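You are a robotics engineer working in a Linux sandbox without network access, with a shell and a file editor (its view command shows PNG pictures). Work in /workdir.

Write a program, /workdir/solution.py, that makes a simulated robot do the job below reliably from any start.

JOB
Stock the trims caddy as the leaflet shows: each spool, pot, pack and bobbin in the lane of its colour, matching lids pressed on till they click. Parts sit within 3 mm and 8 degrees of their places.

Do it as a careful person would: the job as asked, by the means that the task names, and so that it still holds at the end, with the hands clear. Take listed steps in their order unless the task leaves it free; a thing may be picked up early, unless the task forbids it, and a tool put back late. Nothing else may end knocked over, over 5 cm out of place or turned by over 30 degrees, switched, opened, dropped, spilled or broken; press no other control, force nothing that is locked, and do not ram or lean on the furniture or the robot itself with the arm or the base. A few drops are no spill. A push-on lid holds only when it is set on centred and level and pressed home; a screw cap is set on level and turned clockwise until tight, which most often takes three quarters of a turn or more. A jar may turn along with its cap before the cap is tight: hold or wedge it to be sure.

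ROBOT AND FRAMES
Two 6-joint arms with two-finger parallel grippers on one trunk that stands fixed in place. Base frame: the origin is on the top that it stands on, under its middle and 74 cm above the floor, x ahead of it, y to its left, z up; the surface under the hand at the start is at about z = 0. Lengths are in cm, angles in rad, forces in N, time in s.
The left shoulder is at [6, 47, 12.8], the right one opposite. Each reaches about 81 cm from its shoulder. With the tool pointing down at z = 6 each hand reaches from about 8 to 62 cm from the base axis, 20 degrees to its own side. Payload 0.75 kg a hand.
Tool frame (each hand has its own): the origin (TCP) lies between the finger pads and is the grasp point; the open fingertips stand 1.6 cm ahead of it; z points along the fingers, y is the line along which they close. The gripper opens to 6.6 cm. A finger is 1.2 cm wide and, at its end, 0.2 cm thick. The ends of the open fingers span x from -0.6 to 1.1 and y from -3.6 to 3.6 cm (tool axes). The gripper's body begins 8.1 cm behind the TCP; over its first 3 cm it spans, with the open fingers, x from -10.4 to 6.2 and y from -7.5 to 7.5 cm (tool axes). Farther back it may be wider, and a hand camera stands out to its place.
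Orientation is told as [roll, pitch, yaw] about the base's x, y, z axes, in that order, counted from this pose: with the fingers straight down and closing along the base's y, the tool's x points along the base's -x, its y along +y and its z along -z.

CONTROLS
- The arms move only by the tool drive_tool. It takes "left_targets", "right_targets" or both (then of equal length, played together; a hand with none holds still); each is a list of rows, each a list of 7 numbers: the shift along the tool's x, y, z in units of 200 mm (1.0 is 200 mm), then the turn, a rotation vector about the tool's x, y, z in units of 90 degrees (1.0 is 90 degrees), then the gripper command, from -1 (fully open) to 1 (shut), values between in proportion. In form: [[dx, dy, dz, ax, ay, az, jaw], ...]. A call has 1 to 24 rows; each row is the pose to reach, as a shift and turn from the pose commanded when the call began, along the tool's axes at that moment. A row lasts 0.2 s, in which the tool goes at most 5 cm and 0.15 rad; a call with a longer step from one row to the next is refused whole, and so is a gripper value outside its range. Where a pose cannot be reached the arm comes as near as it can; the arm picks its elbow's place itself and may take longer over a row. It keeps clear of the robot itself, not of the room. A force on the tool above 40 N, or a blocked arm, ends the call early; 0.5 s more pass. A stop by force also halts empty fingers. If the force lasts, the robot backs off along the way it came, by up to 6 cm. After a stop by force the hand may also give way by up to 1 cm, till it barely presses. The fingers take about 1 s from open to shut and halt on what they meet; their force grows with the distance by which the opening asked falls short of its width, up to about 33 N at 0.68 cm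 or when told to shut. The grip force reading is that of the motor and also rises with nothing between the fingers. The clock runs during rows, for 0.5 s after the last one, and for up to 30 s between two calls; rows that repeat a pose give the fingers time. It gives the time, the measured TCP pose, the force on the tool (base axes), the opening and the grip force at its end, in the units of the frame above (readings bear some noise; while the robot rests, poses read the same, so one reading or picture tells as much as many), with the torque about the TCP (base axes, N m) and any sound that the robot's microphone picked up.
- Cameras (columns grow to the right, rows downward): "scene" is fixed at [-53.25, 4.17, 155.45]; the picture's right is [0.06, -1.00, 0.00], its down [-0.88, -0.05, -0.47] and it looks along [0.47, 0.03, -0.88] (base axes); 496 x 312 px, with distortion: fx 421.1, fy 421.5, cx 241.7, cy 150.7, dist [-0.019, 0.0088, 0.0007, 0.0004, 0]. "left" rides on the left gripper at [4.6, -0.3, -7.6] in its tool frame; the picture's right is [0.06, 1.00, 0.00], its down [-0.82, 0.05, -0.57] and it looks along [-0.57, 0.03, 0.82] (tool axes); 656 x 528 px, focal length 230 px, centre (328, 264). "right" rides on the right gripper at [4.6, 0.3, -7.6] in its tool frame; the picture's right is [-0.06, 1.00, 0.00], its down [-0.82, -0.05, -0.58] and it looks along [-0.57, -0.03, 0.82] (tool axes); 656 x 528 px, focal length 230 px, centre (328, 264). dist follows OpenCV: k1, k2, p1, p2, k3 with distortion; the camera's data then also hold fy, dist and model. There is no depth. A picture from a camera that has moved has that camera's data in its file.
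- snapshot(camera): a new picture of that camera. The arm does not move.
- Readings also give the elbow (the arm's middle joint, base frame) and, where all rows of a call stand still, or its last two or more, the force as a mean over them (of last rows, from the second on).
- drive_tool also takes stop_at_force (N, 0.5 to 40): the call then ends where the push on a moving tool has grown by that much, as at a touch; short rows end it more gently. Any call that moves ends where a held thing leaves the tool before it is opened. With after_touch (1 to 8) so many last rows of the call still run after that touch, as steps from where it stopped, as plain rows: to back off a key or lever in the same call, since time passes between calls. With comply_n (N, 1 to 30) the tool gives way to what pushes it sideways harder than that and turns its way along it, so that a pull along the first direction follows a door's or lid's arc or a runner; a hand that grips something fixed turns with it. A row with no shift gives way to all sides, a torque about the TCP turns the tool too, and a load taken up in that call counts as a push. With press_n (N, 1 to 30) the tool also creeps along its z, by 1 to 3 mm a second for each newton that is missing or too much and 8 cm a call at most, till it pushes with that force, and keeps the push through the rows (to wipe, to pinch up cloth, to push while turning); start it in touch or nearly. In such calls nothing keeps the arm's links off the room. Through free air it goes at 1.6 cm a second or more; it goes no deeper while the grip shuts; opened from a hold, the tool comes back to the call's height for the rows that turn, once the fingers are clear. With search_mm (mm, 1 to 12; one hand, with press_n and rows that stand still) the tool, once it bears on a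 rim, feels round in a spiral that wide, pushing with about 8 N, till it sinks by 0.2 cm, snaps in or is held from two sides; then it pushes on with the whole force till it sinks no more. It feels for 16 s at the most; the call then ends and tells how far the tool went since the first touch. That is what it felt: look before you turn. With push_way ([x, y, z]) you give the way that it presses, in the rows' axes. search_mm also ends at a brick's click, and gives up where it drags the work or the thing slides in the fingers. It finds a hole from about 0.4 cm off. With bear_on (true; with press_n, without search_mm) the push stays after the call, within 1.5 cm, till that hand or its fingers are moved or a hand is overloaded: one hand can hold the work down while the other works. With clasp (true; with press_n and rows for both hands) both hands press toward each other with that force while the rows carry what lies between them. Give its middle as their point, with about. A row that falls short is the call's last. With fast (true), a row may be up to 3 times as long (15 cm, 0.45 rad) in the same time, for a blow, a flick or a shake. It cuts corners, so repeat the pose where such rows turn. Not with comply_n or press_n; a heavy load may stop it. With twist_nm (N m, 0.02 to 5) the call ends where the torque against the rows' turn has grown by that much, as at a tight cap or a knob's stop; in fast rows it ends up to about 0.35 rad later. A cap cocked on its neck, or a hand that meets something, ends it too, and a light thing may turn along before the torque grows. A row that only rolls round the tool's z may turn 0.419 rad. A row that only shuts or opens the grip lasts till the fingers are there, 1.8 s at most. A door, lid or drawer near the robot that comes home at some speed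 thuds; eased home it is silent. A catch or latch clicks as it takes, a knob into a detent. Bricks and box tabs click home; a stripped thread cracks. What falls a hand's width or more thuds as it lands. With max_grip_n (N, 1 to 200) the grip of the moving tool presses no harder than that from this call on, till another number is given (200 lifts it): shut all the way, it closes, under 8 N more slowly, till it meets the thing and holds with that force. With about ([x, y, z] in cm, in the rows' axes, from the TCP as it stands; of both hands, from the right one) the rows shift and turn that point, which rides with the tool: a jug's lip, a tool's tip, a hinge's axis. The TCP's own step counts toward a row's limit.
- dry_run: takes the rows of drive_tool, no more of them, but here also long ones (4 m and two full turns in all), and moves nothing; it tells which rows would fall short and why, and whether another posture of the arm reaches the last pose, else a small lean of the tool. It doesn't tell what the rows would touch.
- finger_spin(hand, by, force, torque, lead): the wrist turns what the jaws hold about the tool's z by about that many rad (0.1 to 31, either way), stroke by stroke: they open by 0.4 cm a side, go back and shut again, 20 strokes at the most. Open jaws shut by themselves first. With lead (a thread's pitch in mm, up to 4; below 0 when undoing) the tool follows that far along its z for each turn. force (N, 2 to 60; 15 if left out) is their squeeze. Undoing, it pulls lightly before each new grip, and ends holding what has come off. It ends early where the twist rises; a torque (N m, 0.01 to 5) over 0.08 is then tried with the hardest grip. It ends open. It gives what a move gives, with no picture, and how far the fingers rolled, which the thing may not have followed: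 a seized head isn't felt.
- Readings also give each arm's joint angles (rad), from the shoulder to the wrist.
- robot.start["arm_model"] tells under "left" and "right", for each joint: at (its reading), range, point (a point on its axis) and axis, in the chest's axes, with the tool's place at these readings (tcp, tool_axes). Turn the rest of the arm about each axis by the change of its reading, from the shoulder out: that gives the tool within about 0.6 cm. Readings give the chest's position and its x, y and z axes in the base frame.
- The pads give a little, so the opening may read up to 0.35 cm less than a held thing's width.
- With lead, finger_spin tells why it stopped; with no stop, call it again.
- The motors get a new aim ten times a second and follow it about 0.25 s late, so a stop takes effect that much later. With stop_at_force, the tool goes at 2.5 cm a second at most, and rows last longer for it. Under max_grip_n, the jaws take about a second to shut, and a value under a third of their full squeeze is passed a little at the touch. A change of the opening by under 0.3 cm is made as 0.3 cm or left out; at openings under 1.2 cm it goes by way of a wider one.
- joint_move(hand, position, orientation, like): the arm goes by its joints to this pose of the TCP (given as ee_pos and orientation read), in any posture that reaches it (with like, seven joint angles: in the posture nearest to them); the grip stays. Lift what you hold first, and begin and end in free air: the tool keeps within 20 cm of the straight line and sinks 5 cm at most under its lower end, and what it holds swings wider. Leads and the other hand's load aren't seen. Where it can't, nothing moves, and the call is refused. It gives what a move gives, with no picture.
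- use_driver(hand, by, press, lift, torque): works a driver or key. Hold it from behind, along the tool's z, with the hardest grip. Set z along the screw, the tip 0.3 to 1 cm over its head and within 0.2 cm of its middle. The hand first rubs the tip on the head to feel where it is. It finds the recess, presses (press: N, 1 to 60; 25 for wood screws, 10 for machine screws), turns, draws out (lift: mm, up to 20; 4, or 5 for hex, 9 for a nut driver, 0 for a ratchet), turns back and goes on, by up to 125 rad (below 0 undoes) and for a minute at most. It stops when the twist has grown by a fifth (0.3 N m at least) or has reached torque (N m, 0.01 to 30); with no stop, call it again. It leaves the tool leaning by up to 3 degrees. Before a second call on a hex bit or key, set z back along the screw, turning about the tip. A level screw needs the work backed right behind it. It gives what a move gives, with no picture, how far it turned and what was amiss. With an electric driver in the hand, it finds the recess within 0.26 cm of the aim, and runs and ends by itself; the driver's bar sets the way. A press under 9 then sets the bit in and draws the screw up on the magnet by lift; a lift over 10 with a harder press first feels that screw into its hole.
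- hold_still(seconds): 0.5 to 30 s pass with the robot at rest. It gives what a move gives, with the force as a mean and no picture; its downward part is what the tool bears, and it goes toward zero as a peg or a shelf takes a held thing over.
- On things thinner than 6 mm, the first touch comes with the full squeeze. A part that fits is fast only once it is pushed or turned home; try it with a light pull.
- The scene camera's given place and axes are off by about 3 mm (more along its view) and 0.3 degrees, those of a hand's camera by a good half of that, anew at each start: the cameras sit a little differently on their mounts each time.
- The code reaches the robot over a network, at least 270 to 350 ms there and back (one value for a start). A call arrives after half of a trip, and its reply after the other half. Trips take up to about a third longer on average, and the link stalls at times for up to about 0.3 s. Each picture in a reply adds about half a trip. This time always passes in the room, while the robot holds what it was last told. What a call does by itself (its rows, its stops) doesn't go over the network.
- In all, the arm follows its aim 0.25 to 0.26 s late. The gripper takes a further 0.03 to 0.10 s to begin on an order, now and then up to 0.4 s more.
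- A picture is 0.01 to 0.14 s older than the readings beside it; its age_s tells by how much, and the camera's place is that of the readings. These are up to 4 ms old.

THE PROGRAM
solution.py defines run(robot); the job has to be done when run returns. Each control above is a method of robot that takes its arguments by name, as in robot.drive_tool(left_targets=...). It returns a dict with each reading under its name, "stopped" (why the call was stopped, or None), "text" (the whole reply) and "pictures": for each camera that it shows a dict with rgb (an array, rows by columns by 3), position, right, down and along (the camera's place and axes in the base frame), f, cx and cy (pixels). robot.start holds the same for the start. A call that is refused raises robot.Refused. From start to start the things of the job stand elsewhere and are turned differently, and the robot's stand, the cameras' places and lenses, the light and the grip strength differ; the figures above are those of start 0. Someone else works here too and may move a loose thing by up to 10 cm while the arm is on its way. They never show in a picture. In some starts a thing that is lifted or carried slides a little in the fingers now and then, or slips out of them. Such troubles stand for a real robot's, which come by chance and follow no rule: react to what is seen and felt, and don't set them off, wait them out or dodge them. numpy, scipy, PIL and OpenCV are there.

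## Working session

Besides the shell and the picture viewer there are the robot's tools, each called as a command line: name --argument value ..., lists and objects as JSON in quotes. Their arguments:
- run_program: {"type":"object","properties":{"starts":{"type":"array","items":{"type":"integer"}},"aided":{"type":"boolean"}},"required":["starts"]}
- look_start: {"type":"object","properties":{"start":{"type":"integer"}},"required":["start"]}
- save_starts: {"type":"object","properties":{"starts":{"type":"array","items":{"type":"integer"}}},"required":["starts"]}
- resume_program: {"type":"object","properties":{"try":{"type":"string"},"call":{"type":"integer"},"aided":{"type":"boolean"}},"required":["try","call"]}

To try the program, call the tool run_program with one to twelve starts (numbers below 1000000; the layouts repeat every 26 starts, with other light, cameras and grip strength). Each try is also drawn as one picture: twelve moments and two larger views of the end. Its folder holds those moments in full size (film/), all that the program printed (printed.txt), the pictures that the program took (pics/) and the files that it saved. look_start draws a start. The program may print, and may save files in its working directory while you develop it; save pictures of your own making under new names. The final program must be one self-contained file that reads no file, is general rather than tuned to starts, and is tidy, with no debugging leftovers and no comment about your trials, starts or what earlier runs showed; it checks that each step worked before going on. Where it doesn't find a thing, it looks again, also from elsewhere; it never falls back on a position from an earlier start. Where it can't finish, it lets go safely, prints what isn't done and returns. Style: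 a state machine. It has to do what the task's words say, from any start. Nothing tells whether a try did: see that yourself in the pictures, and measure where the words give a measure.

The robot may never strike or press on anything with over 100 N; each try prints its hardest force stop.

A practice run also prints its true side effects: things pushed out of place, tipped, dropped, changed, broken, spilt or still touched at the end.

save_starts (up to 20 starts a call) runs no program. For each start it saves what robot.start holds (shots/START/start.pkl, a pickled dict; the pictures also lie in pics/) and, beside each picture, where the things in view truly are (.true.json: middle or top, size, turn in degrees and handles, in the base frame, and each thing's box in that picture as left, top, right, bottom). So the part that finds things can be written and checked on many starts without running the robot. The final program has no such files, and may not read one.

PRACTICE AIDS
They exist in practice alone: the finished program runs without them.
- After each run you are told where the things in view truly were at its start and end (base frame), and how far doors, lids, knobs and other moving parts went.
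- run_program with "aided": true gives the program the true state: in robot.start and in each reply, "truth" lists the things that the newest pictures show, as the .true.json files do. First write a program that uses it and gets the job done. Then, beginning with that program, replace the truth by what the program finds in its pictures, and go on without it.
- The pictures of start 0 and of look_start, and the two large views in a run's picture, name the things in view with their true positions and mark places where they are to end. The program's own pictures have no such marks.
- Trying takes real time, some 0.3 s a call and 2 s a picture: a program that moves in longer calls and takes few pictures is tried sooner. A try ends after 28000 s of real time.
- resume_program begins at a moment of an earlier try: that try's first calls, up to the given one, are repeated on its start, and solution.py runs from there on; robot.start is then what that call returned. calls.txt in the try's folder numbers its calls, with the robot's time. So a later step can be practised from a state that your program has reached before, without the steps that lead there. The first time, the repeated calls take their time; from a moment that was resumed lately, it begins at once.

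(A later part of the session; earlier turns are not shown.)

```bash
cd /workdir && cat src/g_finding.py
```

```text
# ---------------------------------------------------------------- finding the parts

ON_SIDE, ON_END, OVER = turn(0, np.pi / 2), turn(1, np.pi / 2), turn(0, np.pi)
# The share of a part's edges that has to show for a fit to be believed, on the table and on its seat.
FAIR = {"bobbin": 0.42, "pot": 0.36, "lid": 0.42, "pack": 0.42, "spool": 0.42}
FAIR_ON_SEAT = {"bobbin": 0.28, "pot": 0.33, "lid": 0.41, "pack": 0.44, "spool": 0.42}


def smooth_level(level, usable):
    """The table's own brightness all over a picture, without what is lighter or darker on it."""
    small, usable = cv2.resize(level, None, fx=0.25, fy=0.25, interpolation=cv2.INTER_AREA), usable[2::4, 2::4]
    weight = usable.astype(np.float32)
    for _ in range(3):
        mean = (cv2.GaussianBlur(small * weight, (0, 0), 8) + 1e-3 * TABLE_LEVEL) / (
            cv2.GaussianBlur(weight, (0, 0), 8) + 1e-3)
        weight = np.float32(usable / (1 + ((small / mean - 1) / 0.1) ** 2) ** 2)
    return cv2.resize(mean, level.shape[::-1])


class Clues:
    """How much each pixel of a view speaks for (100) or against (-100) a part of one colour.

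    There are three maps: for faces that are turned sideways, for those turned up and for the mouth of a pot.
    """

    def __init__(self, view, colour, scene, others):
        self.view, kinds = view, view.kinds
        self.mask = view.mask(others + scene.sheet())
        grey, black = kinds == GREY, kinds == BLACK
        if colour == "pink":
            off_cloth = view.mask([scene.cloth]) > 0
            pink = np.where(off_cloth, 1, 2 * ramp(vividness(view.rgb), 0.17, 0.24) - 1)
            side = top = np.select([kinds == PINK, black], [pink, -0.3], -1)
            mouth = np.where(grey, -0.2, top)
        else:
            bare = view.mask(scene.slabs()) > 0
            level = cv2.GaussianBlur(view.rgb.mean(2, dtype=np.float32), (0, 0), 0.8)
            ratio = level / smooth_level(level, bare & grey)
            if colour == "black":
                side = np.where(black, 1, -1)
                top = np.where(grey, 0.6 - 1.6 * ramp(ratio, 0.6, 0.85), side)
                mouth = np.where(grey, -0.2, side)
            else:
                light = np.where(bare, ramp(ratio, 1.02, 1.14), 1)
                grain = cv2.blur(abs(ratio - cv2.GaussianBlur(ratio, (0, 0), 2)), (7, 7))
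                busy = np.where(bare, ramp(grain, 0.01, 0.035), 1)
                side, top, mouth = (np.select([grey, black], [values, -0.3], -1)
                                    for values in (light - 0.15, 2 * light - 1, 2 * busy - 1))
        ceiling = scene.caddy.off_paint(view, colour)
        self.maps = np.array([100 * cv2.GaussianBlur(np.float32(np.minimum(values, ceiling) * self.mask), (0, 0), 1.0)
                              for values in (side, top, mouth)]).astype(np.int8)

    def strike(self, body):
        """Leave out what a body that has been found hides."""
        self.view.blank(self.mask, body.skin())
        self.maps *= self.mask > 0

    def worth(self, point):
        """How good a look the view gives of things at a point; zero if they are hidden."""
        pixels, depth = self.view.project(point + box_corners([-1.5] * 3, [1.5] * 3))
        share = np.mean((self.view.read(self.mask, pixels) > 0) & (depth > 2))
        return share ** 2 / np.linalg.norm(point - self.view.eye)

    def cover(self, kind, poses, middle):
        """The area of the clues that a part covers at each pose and its whole area, in square cm as at middle."""
        view, facets = self.view, SHAPES[kind].facets
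        points, normals, areas = facets[:, :3], facets[:, 3:6], facets[:, 6]
        pixels, depth = view.project(carry(poses, points))
        eyes = carry(invert(poses), view.eye[None])[:, 0]
        facing = np.maximum(eyes @ normals.T - (points * normals).sum(1), 0)
        layer = (poses[:, 2, :3] @ normals.T > 0.55).astype(int)
        if kind == "pot":
            layer[:, normals[:, 2] > 0.5] = 2
        column, row = np.moveaxis(np.clip(np.rint(pixels).astype(int), 0, view.size - 1), -1, 0)
        scale = view.project(middle)[1] ** 3 / np.linalg.norm(middle - view.eye) / np.maximum(depth, 1) ** 3
        return np.array([self.maps[layer, row, column] * facing * scale / 100, facing * scale]) @ areas


def edginess(view, mask, shape, poses):
    """How well a view's edges run along those of a shape at each pose."""
    points, tangents = np.hsplit(shape.edges[::len(shape.edges) // 60], 2)
    rays = unit(carry(invert(poses), view.eye[None]) - points)
    pixels, ahead = (view.project(carry(poses, ends))[0] for ends in (points, points + 0.1 * tangents))
    shown = (shape.distance(points + 0.5 * rays) > -0.03) & (view.read(mask, pixels) > 0)
    normals = unit(ahead - pixels) @ (1j, -1)
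    return ((view.read(view.edge_field, pixels) * np.conj(normals) ** 2).real * shown).sum(1) / (shown.sum(1) + 8)


def sights(clues):
    return [clue.view for clue in clues], [clue.mask for clue in clues]


def best_clues(clues, point, count):
    worths = np.array([clue.worth(point) for clue in clues])
    return [clues[k] for k in np.argsort(-worths)[:count] if worths[k] > 0.25 * worths.max()]


def spots(clues, xs, ys):
    """Places in the given ranges at which the views agree that something of the colour stands."""
    axes = span(*xs, 0.6), span(*ys, 0.6), span(0.8, 6.4, 0.8)
    points = grid(*axes)
    total, weights = np.zeros(len(points)), np.zeros(len(points))
    for clue in clues:
        pixels, depth = clue.view.project(points)
        seen = (clue.view.read(clue.mask, pixels) > 0) & (depth > 3)
        weight = seen * np.minimum(1, 30 / np.linalg.norm(points - clue.view.eye, axis=1)) ** 3
        total += weight * clue.view.read(clue.maps[1:].max(0), pixels) / 100
        weights += weight
    votes = (total / (weights + 0.6)).reshape([len(axis) for axis in axes])
    votes = gaussian_filter1d(gaussian_filter1d(votes, 0.8, axis=0), 0.8, axis=1).ravel()
    points, votes = points[votes > 0.15], votes[votes > 0.15]
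    found = []
    while len(points) and len(found) < 18:
        found.append(points[votes.argmax()])
        apart = np.linalg.norm((points - found[-1])[:, :2], axis=1) > 3.2
        points, votes = points[apart], votes[apart]
    return found


def attitudes(kind, count=8):
    """The ways in which a part can rest, each as a set of turns about the vertical."""
    yaws = turn(2, np.arange(count) * np.pi / count)
    if kind == "pack":
        return [yaws, yaws @ ON_SIDE, yaws @ ON_END]
    if kind in ("pot", "lid"):
        return [np.eye(3)[None], np.vstack([yaws, turn(2, np.pi) @ yaws]) @ ON_SIDE, OVER[None]]
    return [np.eye(3)[None], yaws @ ON_SIDE]


def match(scene, kind, clues, poses, reach, tilt):
    """The pose near one of the given ones at which a part covers the clues best."""
    middle = poses[:, :3, 3].mean(0)

    def score(crowd):
        afloat = np.maximum(abs(scene.gap_under(SHAPES[kind], crowd)) - 0.25, 0)
        return np.mean([clue.cover(kind, crowd, middle)[0] for clue in clues], 0) - 2 * afloat ** 2

    best = poses[np.argsort(-score(poses))[:6]]
    return climb(score, best, np.array([reach, reach, reach, tilt, tilt, 0.3 * reach]), 9, 60)


def sharpen(kind, views, masks, pose, spread=(0.3, 0.3, 0.3, 0.12, 0.12, 0.12), anchor=None):
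    """Fit a part's edges, from a pose that is roughly right. The spread is along the base's axes."""
    return fit_outline(SHAPES[kind].outline, views, masks, pose, covariance(pose, frame(p=pose[:3, 3]), spread),
                       (5, 4, 3, 2, 2), slack=0.12 * (len(views) > 1), anchor=anchor)


def label_is_over(views, masks, pose):
    """Whether the wide line of a pack's label clearly shows at the foot and not at the top."""
    lead = 0.0005
    for view, mask in zip(views, masks):
        eye = carry(invert(pose), view.eye[None])[0]
        face = np.sign(eye[1]) * SHAPES["pack"].half[1]
        level = np.log(cv2.GaussianBlur(view.rgb[..., 1].astype(np.float32), (0, 0), 0.7) + 10)
        for side in (-1, 1):
            patches = [grid(side * span(1.45, 2.05, 0.1), [face], end * span(0.7, 1.5, 0.1)) for end in (1, -1)]
            pixels = [view.project(carry(pose, patch))[0] for patch in patches]
            if all(view.read(mask, patch).all() for patch in pixels):
                top, foot = (view.read(level, patch).std() for patch in pixels)
                lead += (top - foot + 0.025) * abs(eye[1]) ** 2 / np.linalg.norm(eye) ** 3
    return lead < 0


def plain_face_is_over(kind, views, masks, pose):
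    """Whether the plain face, which is a lid's top and a pot's bottom, shows at the other end or not at its own."""
    shape, end, lead = SHAPES[kind], 1 if kind == "lid" else -1, 0.0
    disc = grid(span(-1.7, 1.7, 0.1), span(-1.7, 1.7, 0.1))
    x, y = disc[np.linalg.norm(disc, axis=1) <= 1.7].T
    for view, mask in zip(views, masks):
        here = sharpen(kind, [view], [mask], pose, (0.12, 0.12, 0.05, 0.01, 0.01, 0.01)).pose
        eye = carry(invert(here), view.eye[None])[0]
        pixels = view.project(carry(here, np.c_[x, y, np.full(len(x), np.sign(eye[2]) * shape.half[2])]))[0]
        seen = view.read(mask, pixels) > 0
        if seen.mean() > 0.6 and abs(eye[2]) - shape.half[2] > 0.35 * np.linalg.norm(eye):
            image = cv2.GaussianBlur(view.rgb.mean(2, dtype=np.float32), (0, 0), 0.7)
            levels = np.log(map_coordinates(image, pixels[seen].T[::-1], order=1) + 40)
            shading = np.c_[np.ones(len(x)), x, y, x * x, x * y, y * y][seen]
            roughness = np.std(levels - shading @ np.linalg.lstsq(shading, levels, rcond=None)[0])
            lead += end * np.sign(eye[2]) * min(roughness - 0.028, 0.028) / (eye @ eye)
    return lead > 0


def right_way_up(kind, views, masks, pose):
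    """A part's pose, turned over if the views show it the other way up, or if either way would do and it points down."""
    if kind in ("lid", "pot"):
        over = plain_face_is_over(kind, views, masks, pose)
    else:
        over = label_is_over(views, masks, pose) if kind == "pack" else pose[2, 2] < 0
    return pose @ frame(OVER) if over else pose


def levelled(scene, part, pose):
    """The pose laid exactly flat, if the part all but lies so on one surface."""
    faces = np.vstack([np.eye(3), -np.eye(3)]) if part.kind == "pack" else np.array([UP, -UP, unit(pose[2, :3] * (1, 1, 0))])
    upmost = pose[:3, :3] @ faces[np.argmax(faces @ pose[2, :3])]
    flat = frame(rotation(np.cross(upmost, UP)) @ pose[:3, :3], pose[:3, 3])
    return flat if upmost[2] > np.cos(0.1) and abs(scene.gap_under(part.shape, flat)) < 0.35 else pose


def identify(scene, parts, clues, spot):
    """The part that the clues round a spot suit best, and its fit."""
    clues = best_clues(clues, spot, 6)
    places = spot + grid([-1, 0, 1], [-1, 0, 1], [0])
    merits = {}
    for part in parts if clues else ():
        for turns, tilt in product(attitudes(part.kind), (0, 0.2)):
            starts = scene.rest(part.shape, frame(turns[:, None], places).reshape(-1, 4, 4))
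            fit = sharpen(part.kind, *sights(clues), match(scene, part.kind, clues, starts, 0.7, tilt))
            area, whole = np.mean([clue.cover(part.kind, fit.pose[None], spot)[:, 0] for clue in clues], 0)
            surplus = fit.support - FAIR[part.kind]
            if surplus > 0 and area > (max(0.3 - surplus, 0.15) if len(clues) > 1 else 0.6) * whole:
                merits[fit.support ** 3 * area] = part, fit
    if not merits:
        return None
    part, fit = merits[max(merits)]
    fit.pose = right_way_up(part.kind, *sights(clues), fit.pose)
    return part, fit


def rummage(scene, part, views, count=30000):
    """Give a pose to a missing part if it lies any way up on the caddy, where its colour alone does not tell it."""
    if len(views) < 2:
        return
    middle, others, random = scene.caddy.pose[:3, 3], scene.known(), np.random.default_rng(0)
    views = sorted(views, key=lambda view: distance(view.pose, scene.caddy.pose))[:4]
    clues, masks = [Clues(view, part.colour, scene, others) for view in views], [view.mask() for view in views]
    neighbours = [other for other in others if distance(other.pose, scene.caddy.pose) < 20]

    def free(places):
        return np.all([other.distance(places) > part.shape.half.min() - 0.35 for other in neighbours], 0)

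    def score(crowd):
        area, whole = np.sum([clue.cover(part.kind, crowd, middle) for clue in clues], 0)
        edges = np.mean([edginess(view, mask, part.shape, crowd) for view, mask in zip(views, masks)], 0)
        sunk = np.maximum(-0.2 - scene.gap_under(part.shape, crowd), 0)
        return (edges + 0.3 * area / (abs(whole) + 1) - sunk) * free(crowd[:, :3, 3])

    places = carry(scene.caddy.pose, grid(span(-13, 13, 0.4), span(-11, 11, 0.4), span(0.5, 4.5, 0.4)))
    pixels = [view.project(places)[0] for view in views]
    seen = sum(view.read(mask, at) for view, mask, at in zip(views, masks, pixels))
    votes = sum(view.read(clue.maps.max(0), at) / 100 for view, clue, at in zip(views, clues, pixels))
    places = places[(seen >= min(3, len(views))) & (votes > -0.4) & free(places)]
    if not len(places):
        return
    turns = Rotation.random(count, random).as_matrix()
    turns[::2] = random.choice(np.vstack(attitudes(part.kind, 16)), count // 2)
    poses = frame(turns, random.choice(places, count))
    poses[::4] = scene.rest(part.shape, poses[::4])
    scores = np.concatenate([score(crowd) for crowd in np.array_split(poses, 30)])
    least = 0.9 - 0.04 * part.searches
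    for start in poses[np.argsort(-scores)[:50]]:
        rough = climb(score, start, np.repeat([0.5, 0.25], 3), 6, 50)
        in_sight = [view.mask(scene.before(view, rough, part)) for view in views]
        for pose in (rough, rough @ frame(OVER)):
            fit = sharpen(part.kind, views, in_sight, pose)
            merit = fit.support + score(fit.pose[None])[0]
            if merit > least and fit.count > 230:
                least, part.pose = merit, right_way_up(part.kind, views, in_sight, fit.pose)


def find(scene, views, xs, ys):
    """Give a pose to each missing part that the views show within the ranges."""
    for colour in COLOURS:
        def missing():
            return [part for part in scene.parts if part.colour == colour and part.pose is None]

        def taken(point):
            return any(body.distance(point) < 1.0 for body in STAND + [p for p in scene.known() if p.colour == colour])

        def accept(part, fit):
            if part.pose is None and not taken(fit.pose[:3, 3]):
                part.pose = levelled(scene, part, fit.pose)
                for clue in clues:
                    clue.strike(part)

        if not missing():
            continue
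        clues = [Clues(view, colour, scene, scene.known()) for view in views]
        doubtful = []
        for spot in spots(clues, xs, ys):
            found = None if taken(spot) else identify(scene, missing(), clues, spot)
            if found and found[1].support > FAIR[found[0].kind] + 0.2:
                accept(*found)
            elif found:
                doubtful.append(found)
        for found in sorted(doubtful, key=lambda pair: -pair[1].support):
            accept(*found)


def track(scene, part, views):
    """Fit a part again, from where it is believed to be."""
    clues = [Clues(view, part.colour, scene, scene.known(part)) for view in views]
    rough = match(scene, part.kind, clues, part.pose[None], 0.5, 0.04)
    fits = [sharpen(part.kind, *sights(clues), start, (0.5, 0.5, 0.15, 0.03, 0.03, 0.1), part.pose) for start in (rough, part.pose)]
    return max(fits, key=lambda fit: fit.support)


def has_gone(scene, part, views):
    """Whether several views have a good look at a part's place and it does not show there."""
    middle = part.pose[:3, 3]
    clues = best_clues([Clues(view, part.colour, scene, scene.known(part)) for view in views], middle, 4)
    if len(clues) < 2 or clues[1].worth(middle) < 1 / 45:
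        return False
    return sharpen(part.kind, *sights(clues), match(scene, part.kind, clues, part.pose[None], 0.4, 0.04)).support < FAIR[part.kind]


def fit_held(part, view, hold):
    """Fit the part between the fingers, where it may have slid since it was at hold. A pack gives in the grip."""
    anchor, pinch = view.tool @ hold, view.tool @ shift(FINGER_MIDDLE, 0, 1.2)
    masks, across, squeezed = [view.mask()], hold[1, :3], np.eye(3)
    if part.kind == "pack":
        squeezed -= np.outer(across, across) * max(0, 1 - (view.gap + 0.05) / (2 * part.shape.half[abs(across).argmax()]))

    def outline(eye):
        points, tangents = part.shape.outline(eye)
        return points @ squeezed, tangents

    def fit(start, spread):
        return fit_outline(outline, [view], masks, start, covariance(anchor, pinch, spread), (7, 5, 3, 2, 2), anchor=anchor)

    def merit(slid):
        step = step_between(anchor, slid.pose)
        return slid.support - 0.02 - 0.08 * np.linalg.norm(step[:3]) - 0.4 * np.linalg.norm(step[3:])

    firm = fit(anchor, (0.15, 0.08, 0.15, 0.02, 0.02, 0.02))
    slides = np.random.default_rng(0).standard_normal((36, 4)) * (0.2, 0.2, 0.3, 0.12) + (0, 0, 0.2, 0)
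    starts = [shift(z=-drop) @ pinch @ frame(turn(1, swing), (x, 0, z)) @ invert(pinch) @ anchor for x, z, drop, swing in slides]
    slid = max((fit(start, (0.6, 0.08, 0.6, 0.03, 0.15, 0.03)) for start in starts), key=merit)
    return slid if merit(slid) > firm.support else firm


def is_seated(scene, part, views):
    """Whether the views, which are placed by the caddy, show a part on its seat and nothing near that suits better."""
    seat = scene.caddy.pose @ part.seat
    hidden_below = part.depth * (part.kind in ("pot", "pack")) - part.seat[2, 3] - 0.01
    inside = 0.9 * part.shape.facets[:, :3]
    inside = carry(seat, inside[inside[:, 2] > hidden_below + 0.7])
    looks = []
    for view in sorted(views, key=lambda view: distance(view.pose, seat)):
        mask = view.mask(scene.before(view, seat, part))
        pixels = view.project(inside)[0]
        kinds = view.read(view.kinds, pixels[view.read(mask, pixels) > 0])
        if len(kinds) > 0.4 * len(pixels) and distance(view.pose, seat) < 30 and len(looks) < 4:
            looks.append((view, mask, kinds))
    if not looks:
        return False
    views, masks, kinds = zip(*looks)
    if np.mean(np.concatenate(kinds) == WOOD) > 0.07:
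        return False
    if part.kind == "lid" and plain_face_is_over("lid", views, masks, seat):
        return False

    def outline(eye):
        points, tangents = part.shape.outline(eye)
        return points[points[:, 2] > hidden_below], tangents[points[:, 2] > hidden_below]

    def fit(start, spread, reaches):
        return fit_outline(outline, views, masks, start, spread, reaches, slack=0.04 * (len(views) > 1), anchor=seat)

    def home(fit):
        error = step_between(seat, fit.pose)
        return np.linalg.norm(error[:3]) < 0.3 and np.linalg.norm(error[3:]) < 0.12

    starts = np.random.default_rng(0).standard_normal((12, 6)) * (0.15, 0.15, 0.2, 0.1, 0.1, 0.06) + (0, 0, 0.3, 0, 0, 0)
    starts = np.vstack([starts, np.c_[np.zeros((8, 2)), np.full(8, 0.7), circle(0, 0, 0, 0.45, 8)[:, :3]]])
    fits = [fit(seat @ nudge(start), (0.2, 0.2, 0.5, 0.12, 0.12, 0.08), (6, 4, 3, 2, 2)) for start in starts]
    fits.append(fit(seat, (0.07, 0.07, 0.1, 0.02, 0.02, 0.02), (4, 3, 2, 2)))
    best = max(fits, key=lambda fit: fit.support + 0.1 * home(fit))
    return home(best) and best.count > 30 and best.support > FAIR_ON_SEAT[part.kind] + 0.1 * (len(views) == 1)
```

```bash
cd /workdir && cat src/e_arm.py src/f_scene.py; cat dev/t_plain.py
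```

```text
# ---------------------------------------------------------------- driving an arm

OPEN = 6.6
# Half the play that friction leaves between each joint and its command.
PLAY = np.array([2.3, 13.0, 6.5, 3.0, 3.5, 4.0]) / 1000
# How hard each joint pulls toward its command, in N cm per rad.
STIFFNESS = np.array([43, 265, 227, 20, 55, 10]) * 100.0
# The hand behind the fingers, as opposite corners of boxes in the tool frame: rail, bracket, camera and motor.
HAND_BOXES = np.array([[[-2.3, -7.5, -10.5], [2.3, 7.5, -8.1]], [[-10.8, -2.1, -13.0], [-3.5, 2.1, -9.6]],
                       [[3.2, -2.5, -11.2], [6.2, 2.5, -7.9]], [[-3.3, -3.3, -17.0], [3.3, 3.3, -12.0]]])


class Setback(Exception):
    """A step did not work out."""


class Arm:
    def __init__(self, robot, side):
        self.robot, self.side, self.shoulder = robot, side, SHOULDERS[side]
        self.calibration = Calibration(side)
        self.opening, self.adrift, self.clicked = OPEN, True, False
        self.note(robot.start)
        self.command, self.sag = self.q, np.zeros(6)
        picture = robot.start["pictures"][side]
        axes = Rotation.from_matrix(np.array([picture[k] for k in ("right", "down", "along")]).T).as_matrix()
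        self.mount = invert(self.pose) @ frame(axes, picture["position"])
        self.table_colour = table_colour([picture["rgb"]])

    def note(self, reply):
        turned = Rotation.from_euler("xyz", reply[self.side + "_orientation"]).as_matrix()
        self.q = arm_joints(self.shoulder, frame(turned @ DOWNWARD, reply[self.side + "_ee_pos"]))
        self.gap = reply[self.side + "_finger_gap"]
        self.force = np.array(reply[self.side + "_wrist_force"])
        self.listen(reply)

    def listen(self, reply):
        self.clicked |= any(sound in str(reply.get("heard")) for sound in ("snap", "click"))

    @property
    def pose(self):
        return self.calibration.pose(self.q)

    @property
    def holding(self):
        return self.opening == 0 and self.gap > 0.5

    def joint_points(self, q):
        """The bend in the upper arm, the elbow and the wrist."""
        elbow, wrist, _ = arm_chain(self.shoulder, q)
        bend = elbow - (turn(2, q[..., 0]) @ turn(1, q[..., 1]))[..., 0] * UPPER_ARM[0]
        return bend, elbow, wrist

    def links(self):
        bend, elbow, wrist = self.joint_points(self.q)
        fingers = [[-2.4, -6, -8], [3.1, 6, FINGER_TIP]]
        boxes = [Body(Block(*(high - low) / 2), self.pose @ shift(*(high + low) / 2))
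                 for low, high in np.vstack([HAND_BOXES, [fingers]])]
        return [link(self.shoulder, bend, 4.0), link(bend, wrist, 4.5)] + boxes

    def picture(self):
        reply = self.robot.snapshot(camera=self.side)
        self.listen(reply)
        return reply["pictures"][self.side]

    def play(self, path, touching=False, **options):
        """Run through joint angles, a row each. A stop is a setback, unless the tool is meant to touch."""
        before = self.q
        way = path[-1] - (path[-3] if len(path) > 2 else self.command)
        for k in range(0, len(path), 24):
            chunk = np.asarray(path[k:k + 24])
            steps = step_between(arm_chain(self.shoulder, self.command)[2], arm_chain(self.shoulder, chunk)[2])
            rows = np.c_[steps[:, :3] / 20, steps[:, 3:] / (np.pi / 2), np.full(len(steps), 1 - 2 * self.opening / OPEN)]
            reply = self.robot.drive_tool(**{self.side + "_targets": rows.tolist()}, **options)
            self.note(reply)
            if reply["stopped"] or "press_n" in options:
                self.adrift = True
                if "left the tool" in str(reply["stopped"]):
                    self.gap = 0.0
                if touching:
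                    return
                raise Setback(reply["stopped"].split(";")[0])
            self.command = chunk[-1]
        trail, moved = self.q - self.command, self.q - before
        trust = np.where(moved * way > 0, np.clip(abs(moved) / 0.004, 0, 0.6) + np.clip(abs(moved) / 0.2, 0, 0.4), 0)
        self.sag = self.sag + trust * (trail + np.sign(moved) * PLAY - self.sag)
        self.sag = np.clip(self.sag, trail - PLAY - 0.002, trail + PLAY + 0.002)

    def anchor(self):
        """Make the commanded pose known again after a call has left it in doubt, by sending the arm to where it is."""
        if self.adrift:
            self.command, self.adrift = self.q - self.sag, False
            T = arm_chain(self.shoulder, self.command)[2]
            angles = Rotation.from_matrix(T[:3, :3] @ DOWNWARD).as_euler("xyz")
            self.note(self.robot.joint_move(hand=self.side, position=T[:3, 3].tolist(), orientation=angles.tolist()))

    def follow(self, corners, speed=3.0, **options):
        """Glide through a list of joint angles at up to speed cm a row, easing in and out."""
        corners = np.vstack([self.command, corners])
        dense = np.vstack([corners[:1]] + [np.linspace(a, b, 21)[1:] for a, b in zip(corners, corners[1:])])
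        poses = arm_chain(self.shoulder, dense)[2]
        steps = step_between(poses[:-1], poses[1:])
        efforts = np.max([np.linalg.norm(steps[:, :3], axis=1) / speed,
                          np.linalg.norm(steps[:, 3:], axis=1) / min(0.125, 0.06 * speed),
                          abs(np.diff(dense, axis=0)).max(1) / 0.14], 0)
        progress = np.r_[0, np.cumsum(efforts + 1e-9)]
        count = int(np.ceil(progress[-1])) + (2 if progress[-1] > 1 else 0)
        paces = np.minimum(1, 0.4 * np.minimum(np.arange(count) + 1, count - np.arange(count)))
        while paces.sum() < progress[-1]:
            paces = np.insert(paces, len(paces) // 2, 1)
        marks = np.cumsum(paces) * progress[-1] / paces.sum()
        self.play(np.array([np.interp(marks, progress, joint) for joint in dense.T]).T, **options)

    def line(self, start, end):
        """Joint angles along the straight way between two tool poses; NaN where it is out of reach."""
        step = step_between(start, end)
        count = int(max(np.linalg.norm(step[:3]) / 1.5, np.linalg.norm(step[3:]) / 0.1)) + 1
        return self.calibration.joints(start @ nudge(np.linspace(0, 1, count + 1)[1:, None] * step))

    def lead(self, goal, start):
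        """The command that brings the joints from start to goal in spite of their friction."""
        way = goal - start
        return goal - np.where(abs(way) > 0.0007, self.sag - np.sign(way) * PLAY, self.q - self.command)

    def slide(self, target, speed=1.5, **options):
        """Move the tool along a straight line."""
        self.anchor()
        path = self.line(self.pose, target)
        if not np.isfinite(path).all():
            raise Setback("a pose is out of reach")
        self.follow([self.lead(q, before) for q, before in zip(path, np.vstack([self.q, path]))], speed, **options)

    def withdraw(self, target, speed=1.5):
        """Move the tool as far toward a target as the arm reaches."""
        path = self.line(self.pose, target)
        reached = np.isfinite(path).all(1).cumprod().sum()
        if reached == len(path) or reached > 1:
            self.slide(target if reached == len(path) else self.calibration.pose(path[reached - 2]), speed)

    def settle(self, target):
        """Close the gap that friction leaves between the tool and its target."""
        for _ in range(2):
            if distance(self.pose, target) > 0.18 and self.force[2] < 9:
                self.slide(target, 0.3)

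    def grip(self, opening, force=200):
        self.anchor()
        self.opening = opening
        self.play([self.command], max_grip_n=force)

    def feel(self):
        """Feel round for the way down with what the hand holds."""
        self.play([self.command] * 5, True, press_n=4, search_mm=3, push_way=(-self.pose[2, :3]).tolist())
        self.anchor()

    def push(self, forces):
        """Push straight down with one force after another until something clicks or gives, then ease off."""
        self.anchor()
        rest, sag, height = self.command, self.sag, self.pose[2, 3]
        levers = (self.calibration.pose(self.q + 1e-5 * np.eye(6))[:, 2, 3] - height) / 1e-5
        for force in forces:
            if not (self.clicked or self.adrift or self.pose[2, 3] < height - 0.8):
                self.play(np.linspace(self.command, rest - force * levers / STIFFNESS, 4)[1:], True)
        if not self.adrift:
            self.play(np.linspace(self.command, rest, 5)[1:], True)
        self.sag = sag
        self.anchor()


# ---------------------------------------------------------------- what is known of the table

KINDS = ("bobbin", "pot", "lid", "pack", "spool")
# For each kind: its place along the lane, its middle's height over the caddy and how deep its foot goes in.
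SEATS = {"bobbin": (PIN_Y, 0.5, PIN_HEIGHT), "pot": (RING_Y, 1.65, RING_HEIGHT), "lid": (RING_Y, 3.1, 0.72),
         "pack": (SLOT_Y, 2.09, SLOT_HEIGHT), "spool": (PEG_Y, 2.9, PEG_HEIGHT)}
FITTINGS = ((PIN_Y, rod(PIN_RADIUS, PIN_HEIGHT)), (RING_Y, rod(RING_OUTER, RING_HEIGHT)),
            (SLOT_Y, Block(*SLOT_OUTER, SLOT_HEIGHT / 2)), (PEG_Y, rod(PEG_RADIUS, PEG_HEIGHT)))
TRAY, BOARD, SHEET = Block(*CADDY_HALF, CADDY_TOP / 2), Block(*BOARD_HALF, BOARD_TOP / 2), Block(1.0, 21.0, 14.9)
STAND = [standing(rod(4.8, 10), shift()), standing(rod(3.0, 50), shift())] + [
    standing(shape, shift(*shoulder[:2])) for shoulder in SHOULDERS.values() for shape in (rod(11, 2.5), rod(6.8, 17))]
TABLE_XS, TABLE_HALF_WIDTH, WALL_BEHIND_LEAFLET = (3, 63), 69.5, 19


class Part(Body):
    """One of the things to stock. Its pose is None while it is not known where it is."""

    def __init__(self, kind, colour):
        super().__init__(SHAPES[kind], None)
        self.kind, self.colour, self.name = kind, colour, f"{colour} {kind}"
        self.seat, self.depth = shift(LANES[colour], *SEATS[kind][:2]), SEATS[kind][2]
        self.seated, self.clicked, self.last_seen = False, False, None
        self.setbacks = self.searches = self.transfers = self.presses = 0
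        self.failed_grasps = []

    @property
    def done(self):
        return self.seated and (self.clicked or self.kind != "lid")

    def lose(self):
        self.pose, self.last_seen, self.seated, self.searches = None, self.pose[:3, 3], False, 0


class Heap:
    """The cloth: a mound that rises from the patch of table that looks mauve from every side.

    It is soft, so distances into it count for less.
    """

    shape = None

    def __init__(self, views):
        xs, ys, zs = span(0, 70, 1), span(-80, 80, 1), span(0, 14, 1)
        points = grid(xs, ys, [0.5])
        mauve, seen = np.zeros(len(points)), np.zeros(len(points))
        for view in views:
            dull = np.uint8((view.kinds == PINK) & (vividness(view.rgb) < 0.21))
            dull = cv2.morphologyEx(cv2.medianBlur(dull, 7), cv2.MORPH_CLOSE, np.ones((9, 9), np.uint8))
            pixels, depth = view.project(points)
            telling = (view.read(view.mask() & (dull | (view.kinds != BLACK)), pixels) > 0) & (depth > 3)
            seen += telling
            mauve += telling & (view.read(dull, pixels) > 0)
        patch = binary_closing(((mauve >= 2) & (mauve > 0.7 * seen)).reshape(len(xs), len(ys)), iterations=2)
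        pieces = label(patch)[0]
        patch = binary_fill_holes(patch & (np.bincount(pieces.ravel())[pieces] > 70))
        full = patch[..., None] & (zs <= np.minimum(1.4 * distance_transform_edt(patch) - 0.5, 8)[..., None])
        self.origin = np.array([xs[0], ys[0], 0])
        self.cells, self.field = np.array([[0, 0, -50.0]]), np.full(full.shape, 10.0)
        if full.any():
            outside = distance_transform_edt(~full) - distance_transform_edt(full) + full - 0.5
            self.cells, self.field = grid(xs, ys, zs)[full.ravel()], np.maximum(outside, 0.45 + 0.4 * outside)

    def skin(self):
        return self.cells

    def distance(self, points):
        places = np.moveaxis(np.atleast_2d(points - self.origin), -1, 0)
        return map_coordinates(self.field, places, order=1, cval=10)


class Scene:
    def __init__(self, robot):
        self.arms = [Arm(robot, side) for side in ("right", "left")]
        self.parts = [Part(kind, colour) for kind in KINDS for colour in COLOURS]
        self.caddy, self.boards, self.leaflet, self.cloth = Caddy(), [], Leaflet(), None

    def look(self, arm):
        view = View(arm, arm.picture())
        for body in STAND + arm.links()[:1] + self.other(arm).links():
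            view.blank(view.clear, body.skin())
        return view

    def other(self, arm):
        return self.arms[1 - self.arms.index(arm)]

    def part(self, kind, colour):
        return next(part for part in self.parts if (part.kind, part.colour) == (kind, colour))

    def known(self, *left_out):
        return [part for part in self.parts if part.pose is not None and part not in left_out]

    def before(self, view, pose, *left_out):
        """The parts that are nearer to a view's camera than a pose is."""
        return [part for part in self.known(*left_out) if distance(part.pose, view.pose) < distance(pose, view.pose)]

    def sides(self):
        """The table's right and left edge; close ones until the leaflet at its middle has been seen."""
        if self.leaflet.pose is None:
            return np.array([-58.0, 58.0])
        return self.leaflet.pose[1, 3] + TABLE_HALF_WIDTH * np.array([-1, 1])

    def sheet(self):
        if self.leaflet.pose is None:
            return []
        return [standing(SHEET, self.leaflet.pose @ frame(turn(1, Leaflet.lean)) @ shift(SHEET.half[0]))]

    def slabs(self):
        marks = [(self.caddy, TRAY)] + [(board, BOARD) for board in self.boards]
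        return [Body(shape, mark.pose @ shift(z=-shape.half[2])) for mark, shape in marks if mark.pose is not None]

    def obstacles(self, *left_out):
        walls = [Body(Block(80, 5, 60), shift(30, y + 5 * np.sign(y), 50)) for y in self.sides()]
        bodies = STAND + walls + self.slabs() + self.sheet() + self.known(*left_out)
        if self.caddy.pose is not None:
            bodies += [standing(shape, self.caddy.pose @ shift(x, y)) for x in LANES.values() for y, shape in FITTINGS]
        if self.leaflet.pose is not None:
            bodies += [self.cloth, standing(Block(9.7, 21, 0.2), self.leaflet.pose @ shift(9.7)),
                       Body(Block(5, 80, 60), self.leaflet.pose @ shift(WALL_BEHIND_LEAFLET + 5, 0, 50))]
        return bodies

    def floor(self, points):
        """The height of the surface under each point."""
        height = np.zeros(points.shape[:-1])
        for slab in self.slabs():
            inside = (abs((points - slab.pose[:3, 3]) @ slab.pose[:3, :2]) < slab.shape.half[:2]).all(-1)
            height = np.maximum(height, inside * 2 * slab.shape.half[2])
        return height

    def gap_under(self, shape, poses):
        points = carry(poses, shape.corners)
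        return (points[..., 2] - self.floor(points)).min(-1)

    def rest(self, shape, poses):
        """The poses, let down on to the surface under them."""
        return frame(p=-self.gap_under(shape, poses)[..., None] * UP) @ poses

    def move_caddy(self, pose):
        """Take note of where the caddy now stands, with what it holds."""
        level = self.caddy.lay(*pose[:2, 3], heading(pose))
        for part in self.known():
            if part.seated:
                part.pose = level @ invert(self.caddy.pose) @ part.pose
        self.caddy.pose = level
exec(open('/workdir/dev/t_cases.py').read().split("if __name__")[0])
def rough(view,mask,pose,R=1.7):
    sh=SHAPES['lid']; f=fit_outline(sh.outline,[view],[mask],pose,covariance(pose,frame(p=pose[:3,3]),(.12,.12,.05,.01,.01,.01)),(3,2,2)); pose=f.pose
    eye=carry(invert(pose),view.eye[None])[0]
    pts=grid(span(-R,R,.1),span(-R,R,.1),[np.sign(eye[2])*.52]); pts=pts[np.hypot(pts[:,0],pts[:,1])<=R]
    px=view.project(carry(pose,pts))[0]; ok=view.read(mask,px)>0
    if ok.mean()<.6 or abs(unit(eye)[2])<.4: return None
    lv=np.log(cv2.remap(cv2.GaussianBlur(view.rgb.mean(2,dtype=np.float32),(0,0),.7),px[ok][None].astype(np.float32),None,cv2.INTER_LINEAR)[0]+15)
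    x,y=pts[ok,:2].T; A=np.c_[x*0+1,x,y,x*x,x*y,y*y]; r=lv-A@np.linalg.lstsq(A,lv,rcond=None)[0]
    return r.std(),np.linalg.norm(eye),np.degrees(np.arccos(abs(unit(eye)[2])))
import collections; D=collections.defaultdict(list)
runs=[os.path.basename(f)[:-4] for f in sorted(glob.glob('dev/seat/*.pkl')) if os.path.basename(f)[:3]>='019']
for g,sc in cases(runs):
    for p in sc.parts:
        if p.kind!='lid' or p.name not in g['T']: continue
        X,t=g['T'][p.name]; items=[]
        if t['tilt']<3 or t['tilt']>177: items.append(('up' if t['tilt']<3 else 'down',frame(np.eye(3),X),p))
        pot=sc.part('pot',p.colour)
        if pot.seated and np.linalg.norm(X-pot.pose[:3,3])>4.5: items.append(('open',sc.caddy.pose@p.seat,pot))
        for what,P,own in items:
            for v in g['views']:
                away=distance(v.pose,P)
                if away>34: continue
                m=v.mask([o for o in sc.known(p,own) if distance(o.pose,v.pose)<away]); r=rough(v,m,P)
                if r: D[what,p.colour].append(r+(g['run'],g['n']))
for k in sorted(D):
    a=np.array([x[:3] for x in D[k]]); print(k,len(a),np.percentile(a[:,0],[0,2,10,50,90,98,100]).round(3).tolist(),'| oblique>25',np.percentile(a[a[:,2]>25,0],[0,2,10,50,90,98,100]).round(3).tolist())
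pickle.dump(dict(D),open('/tmp/plain.pkl','wb'))
```

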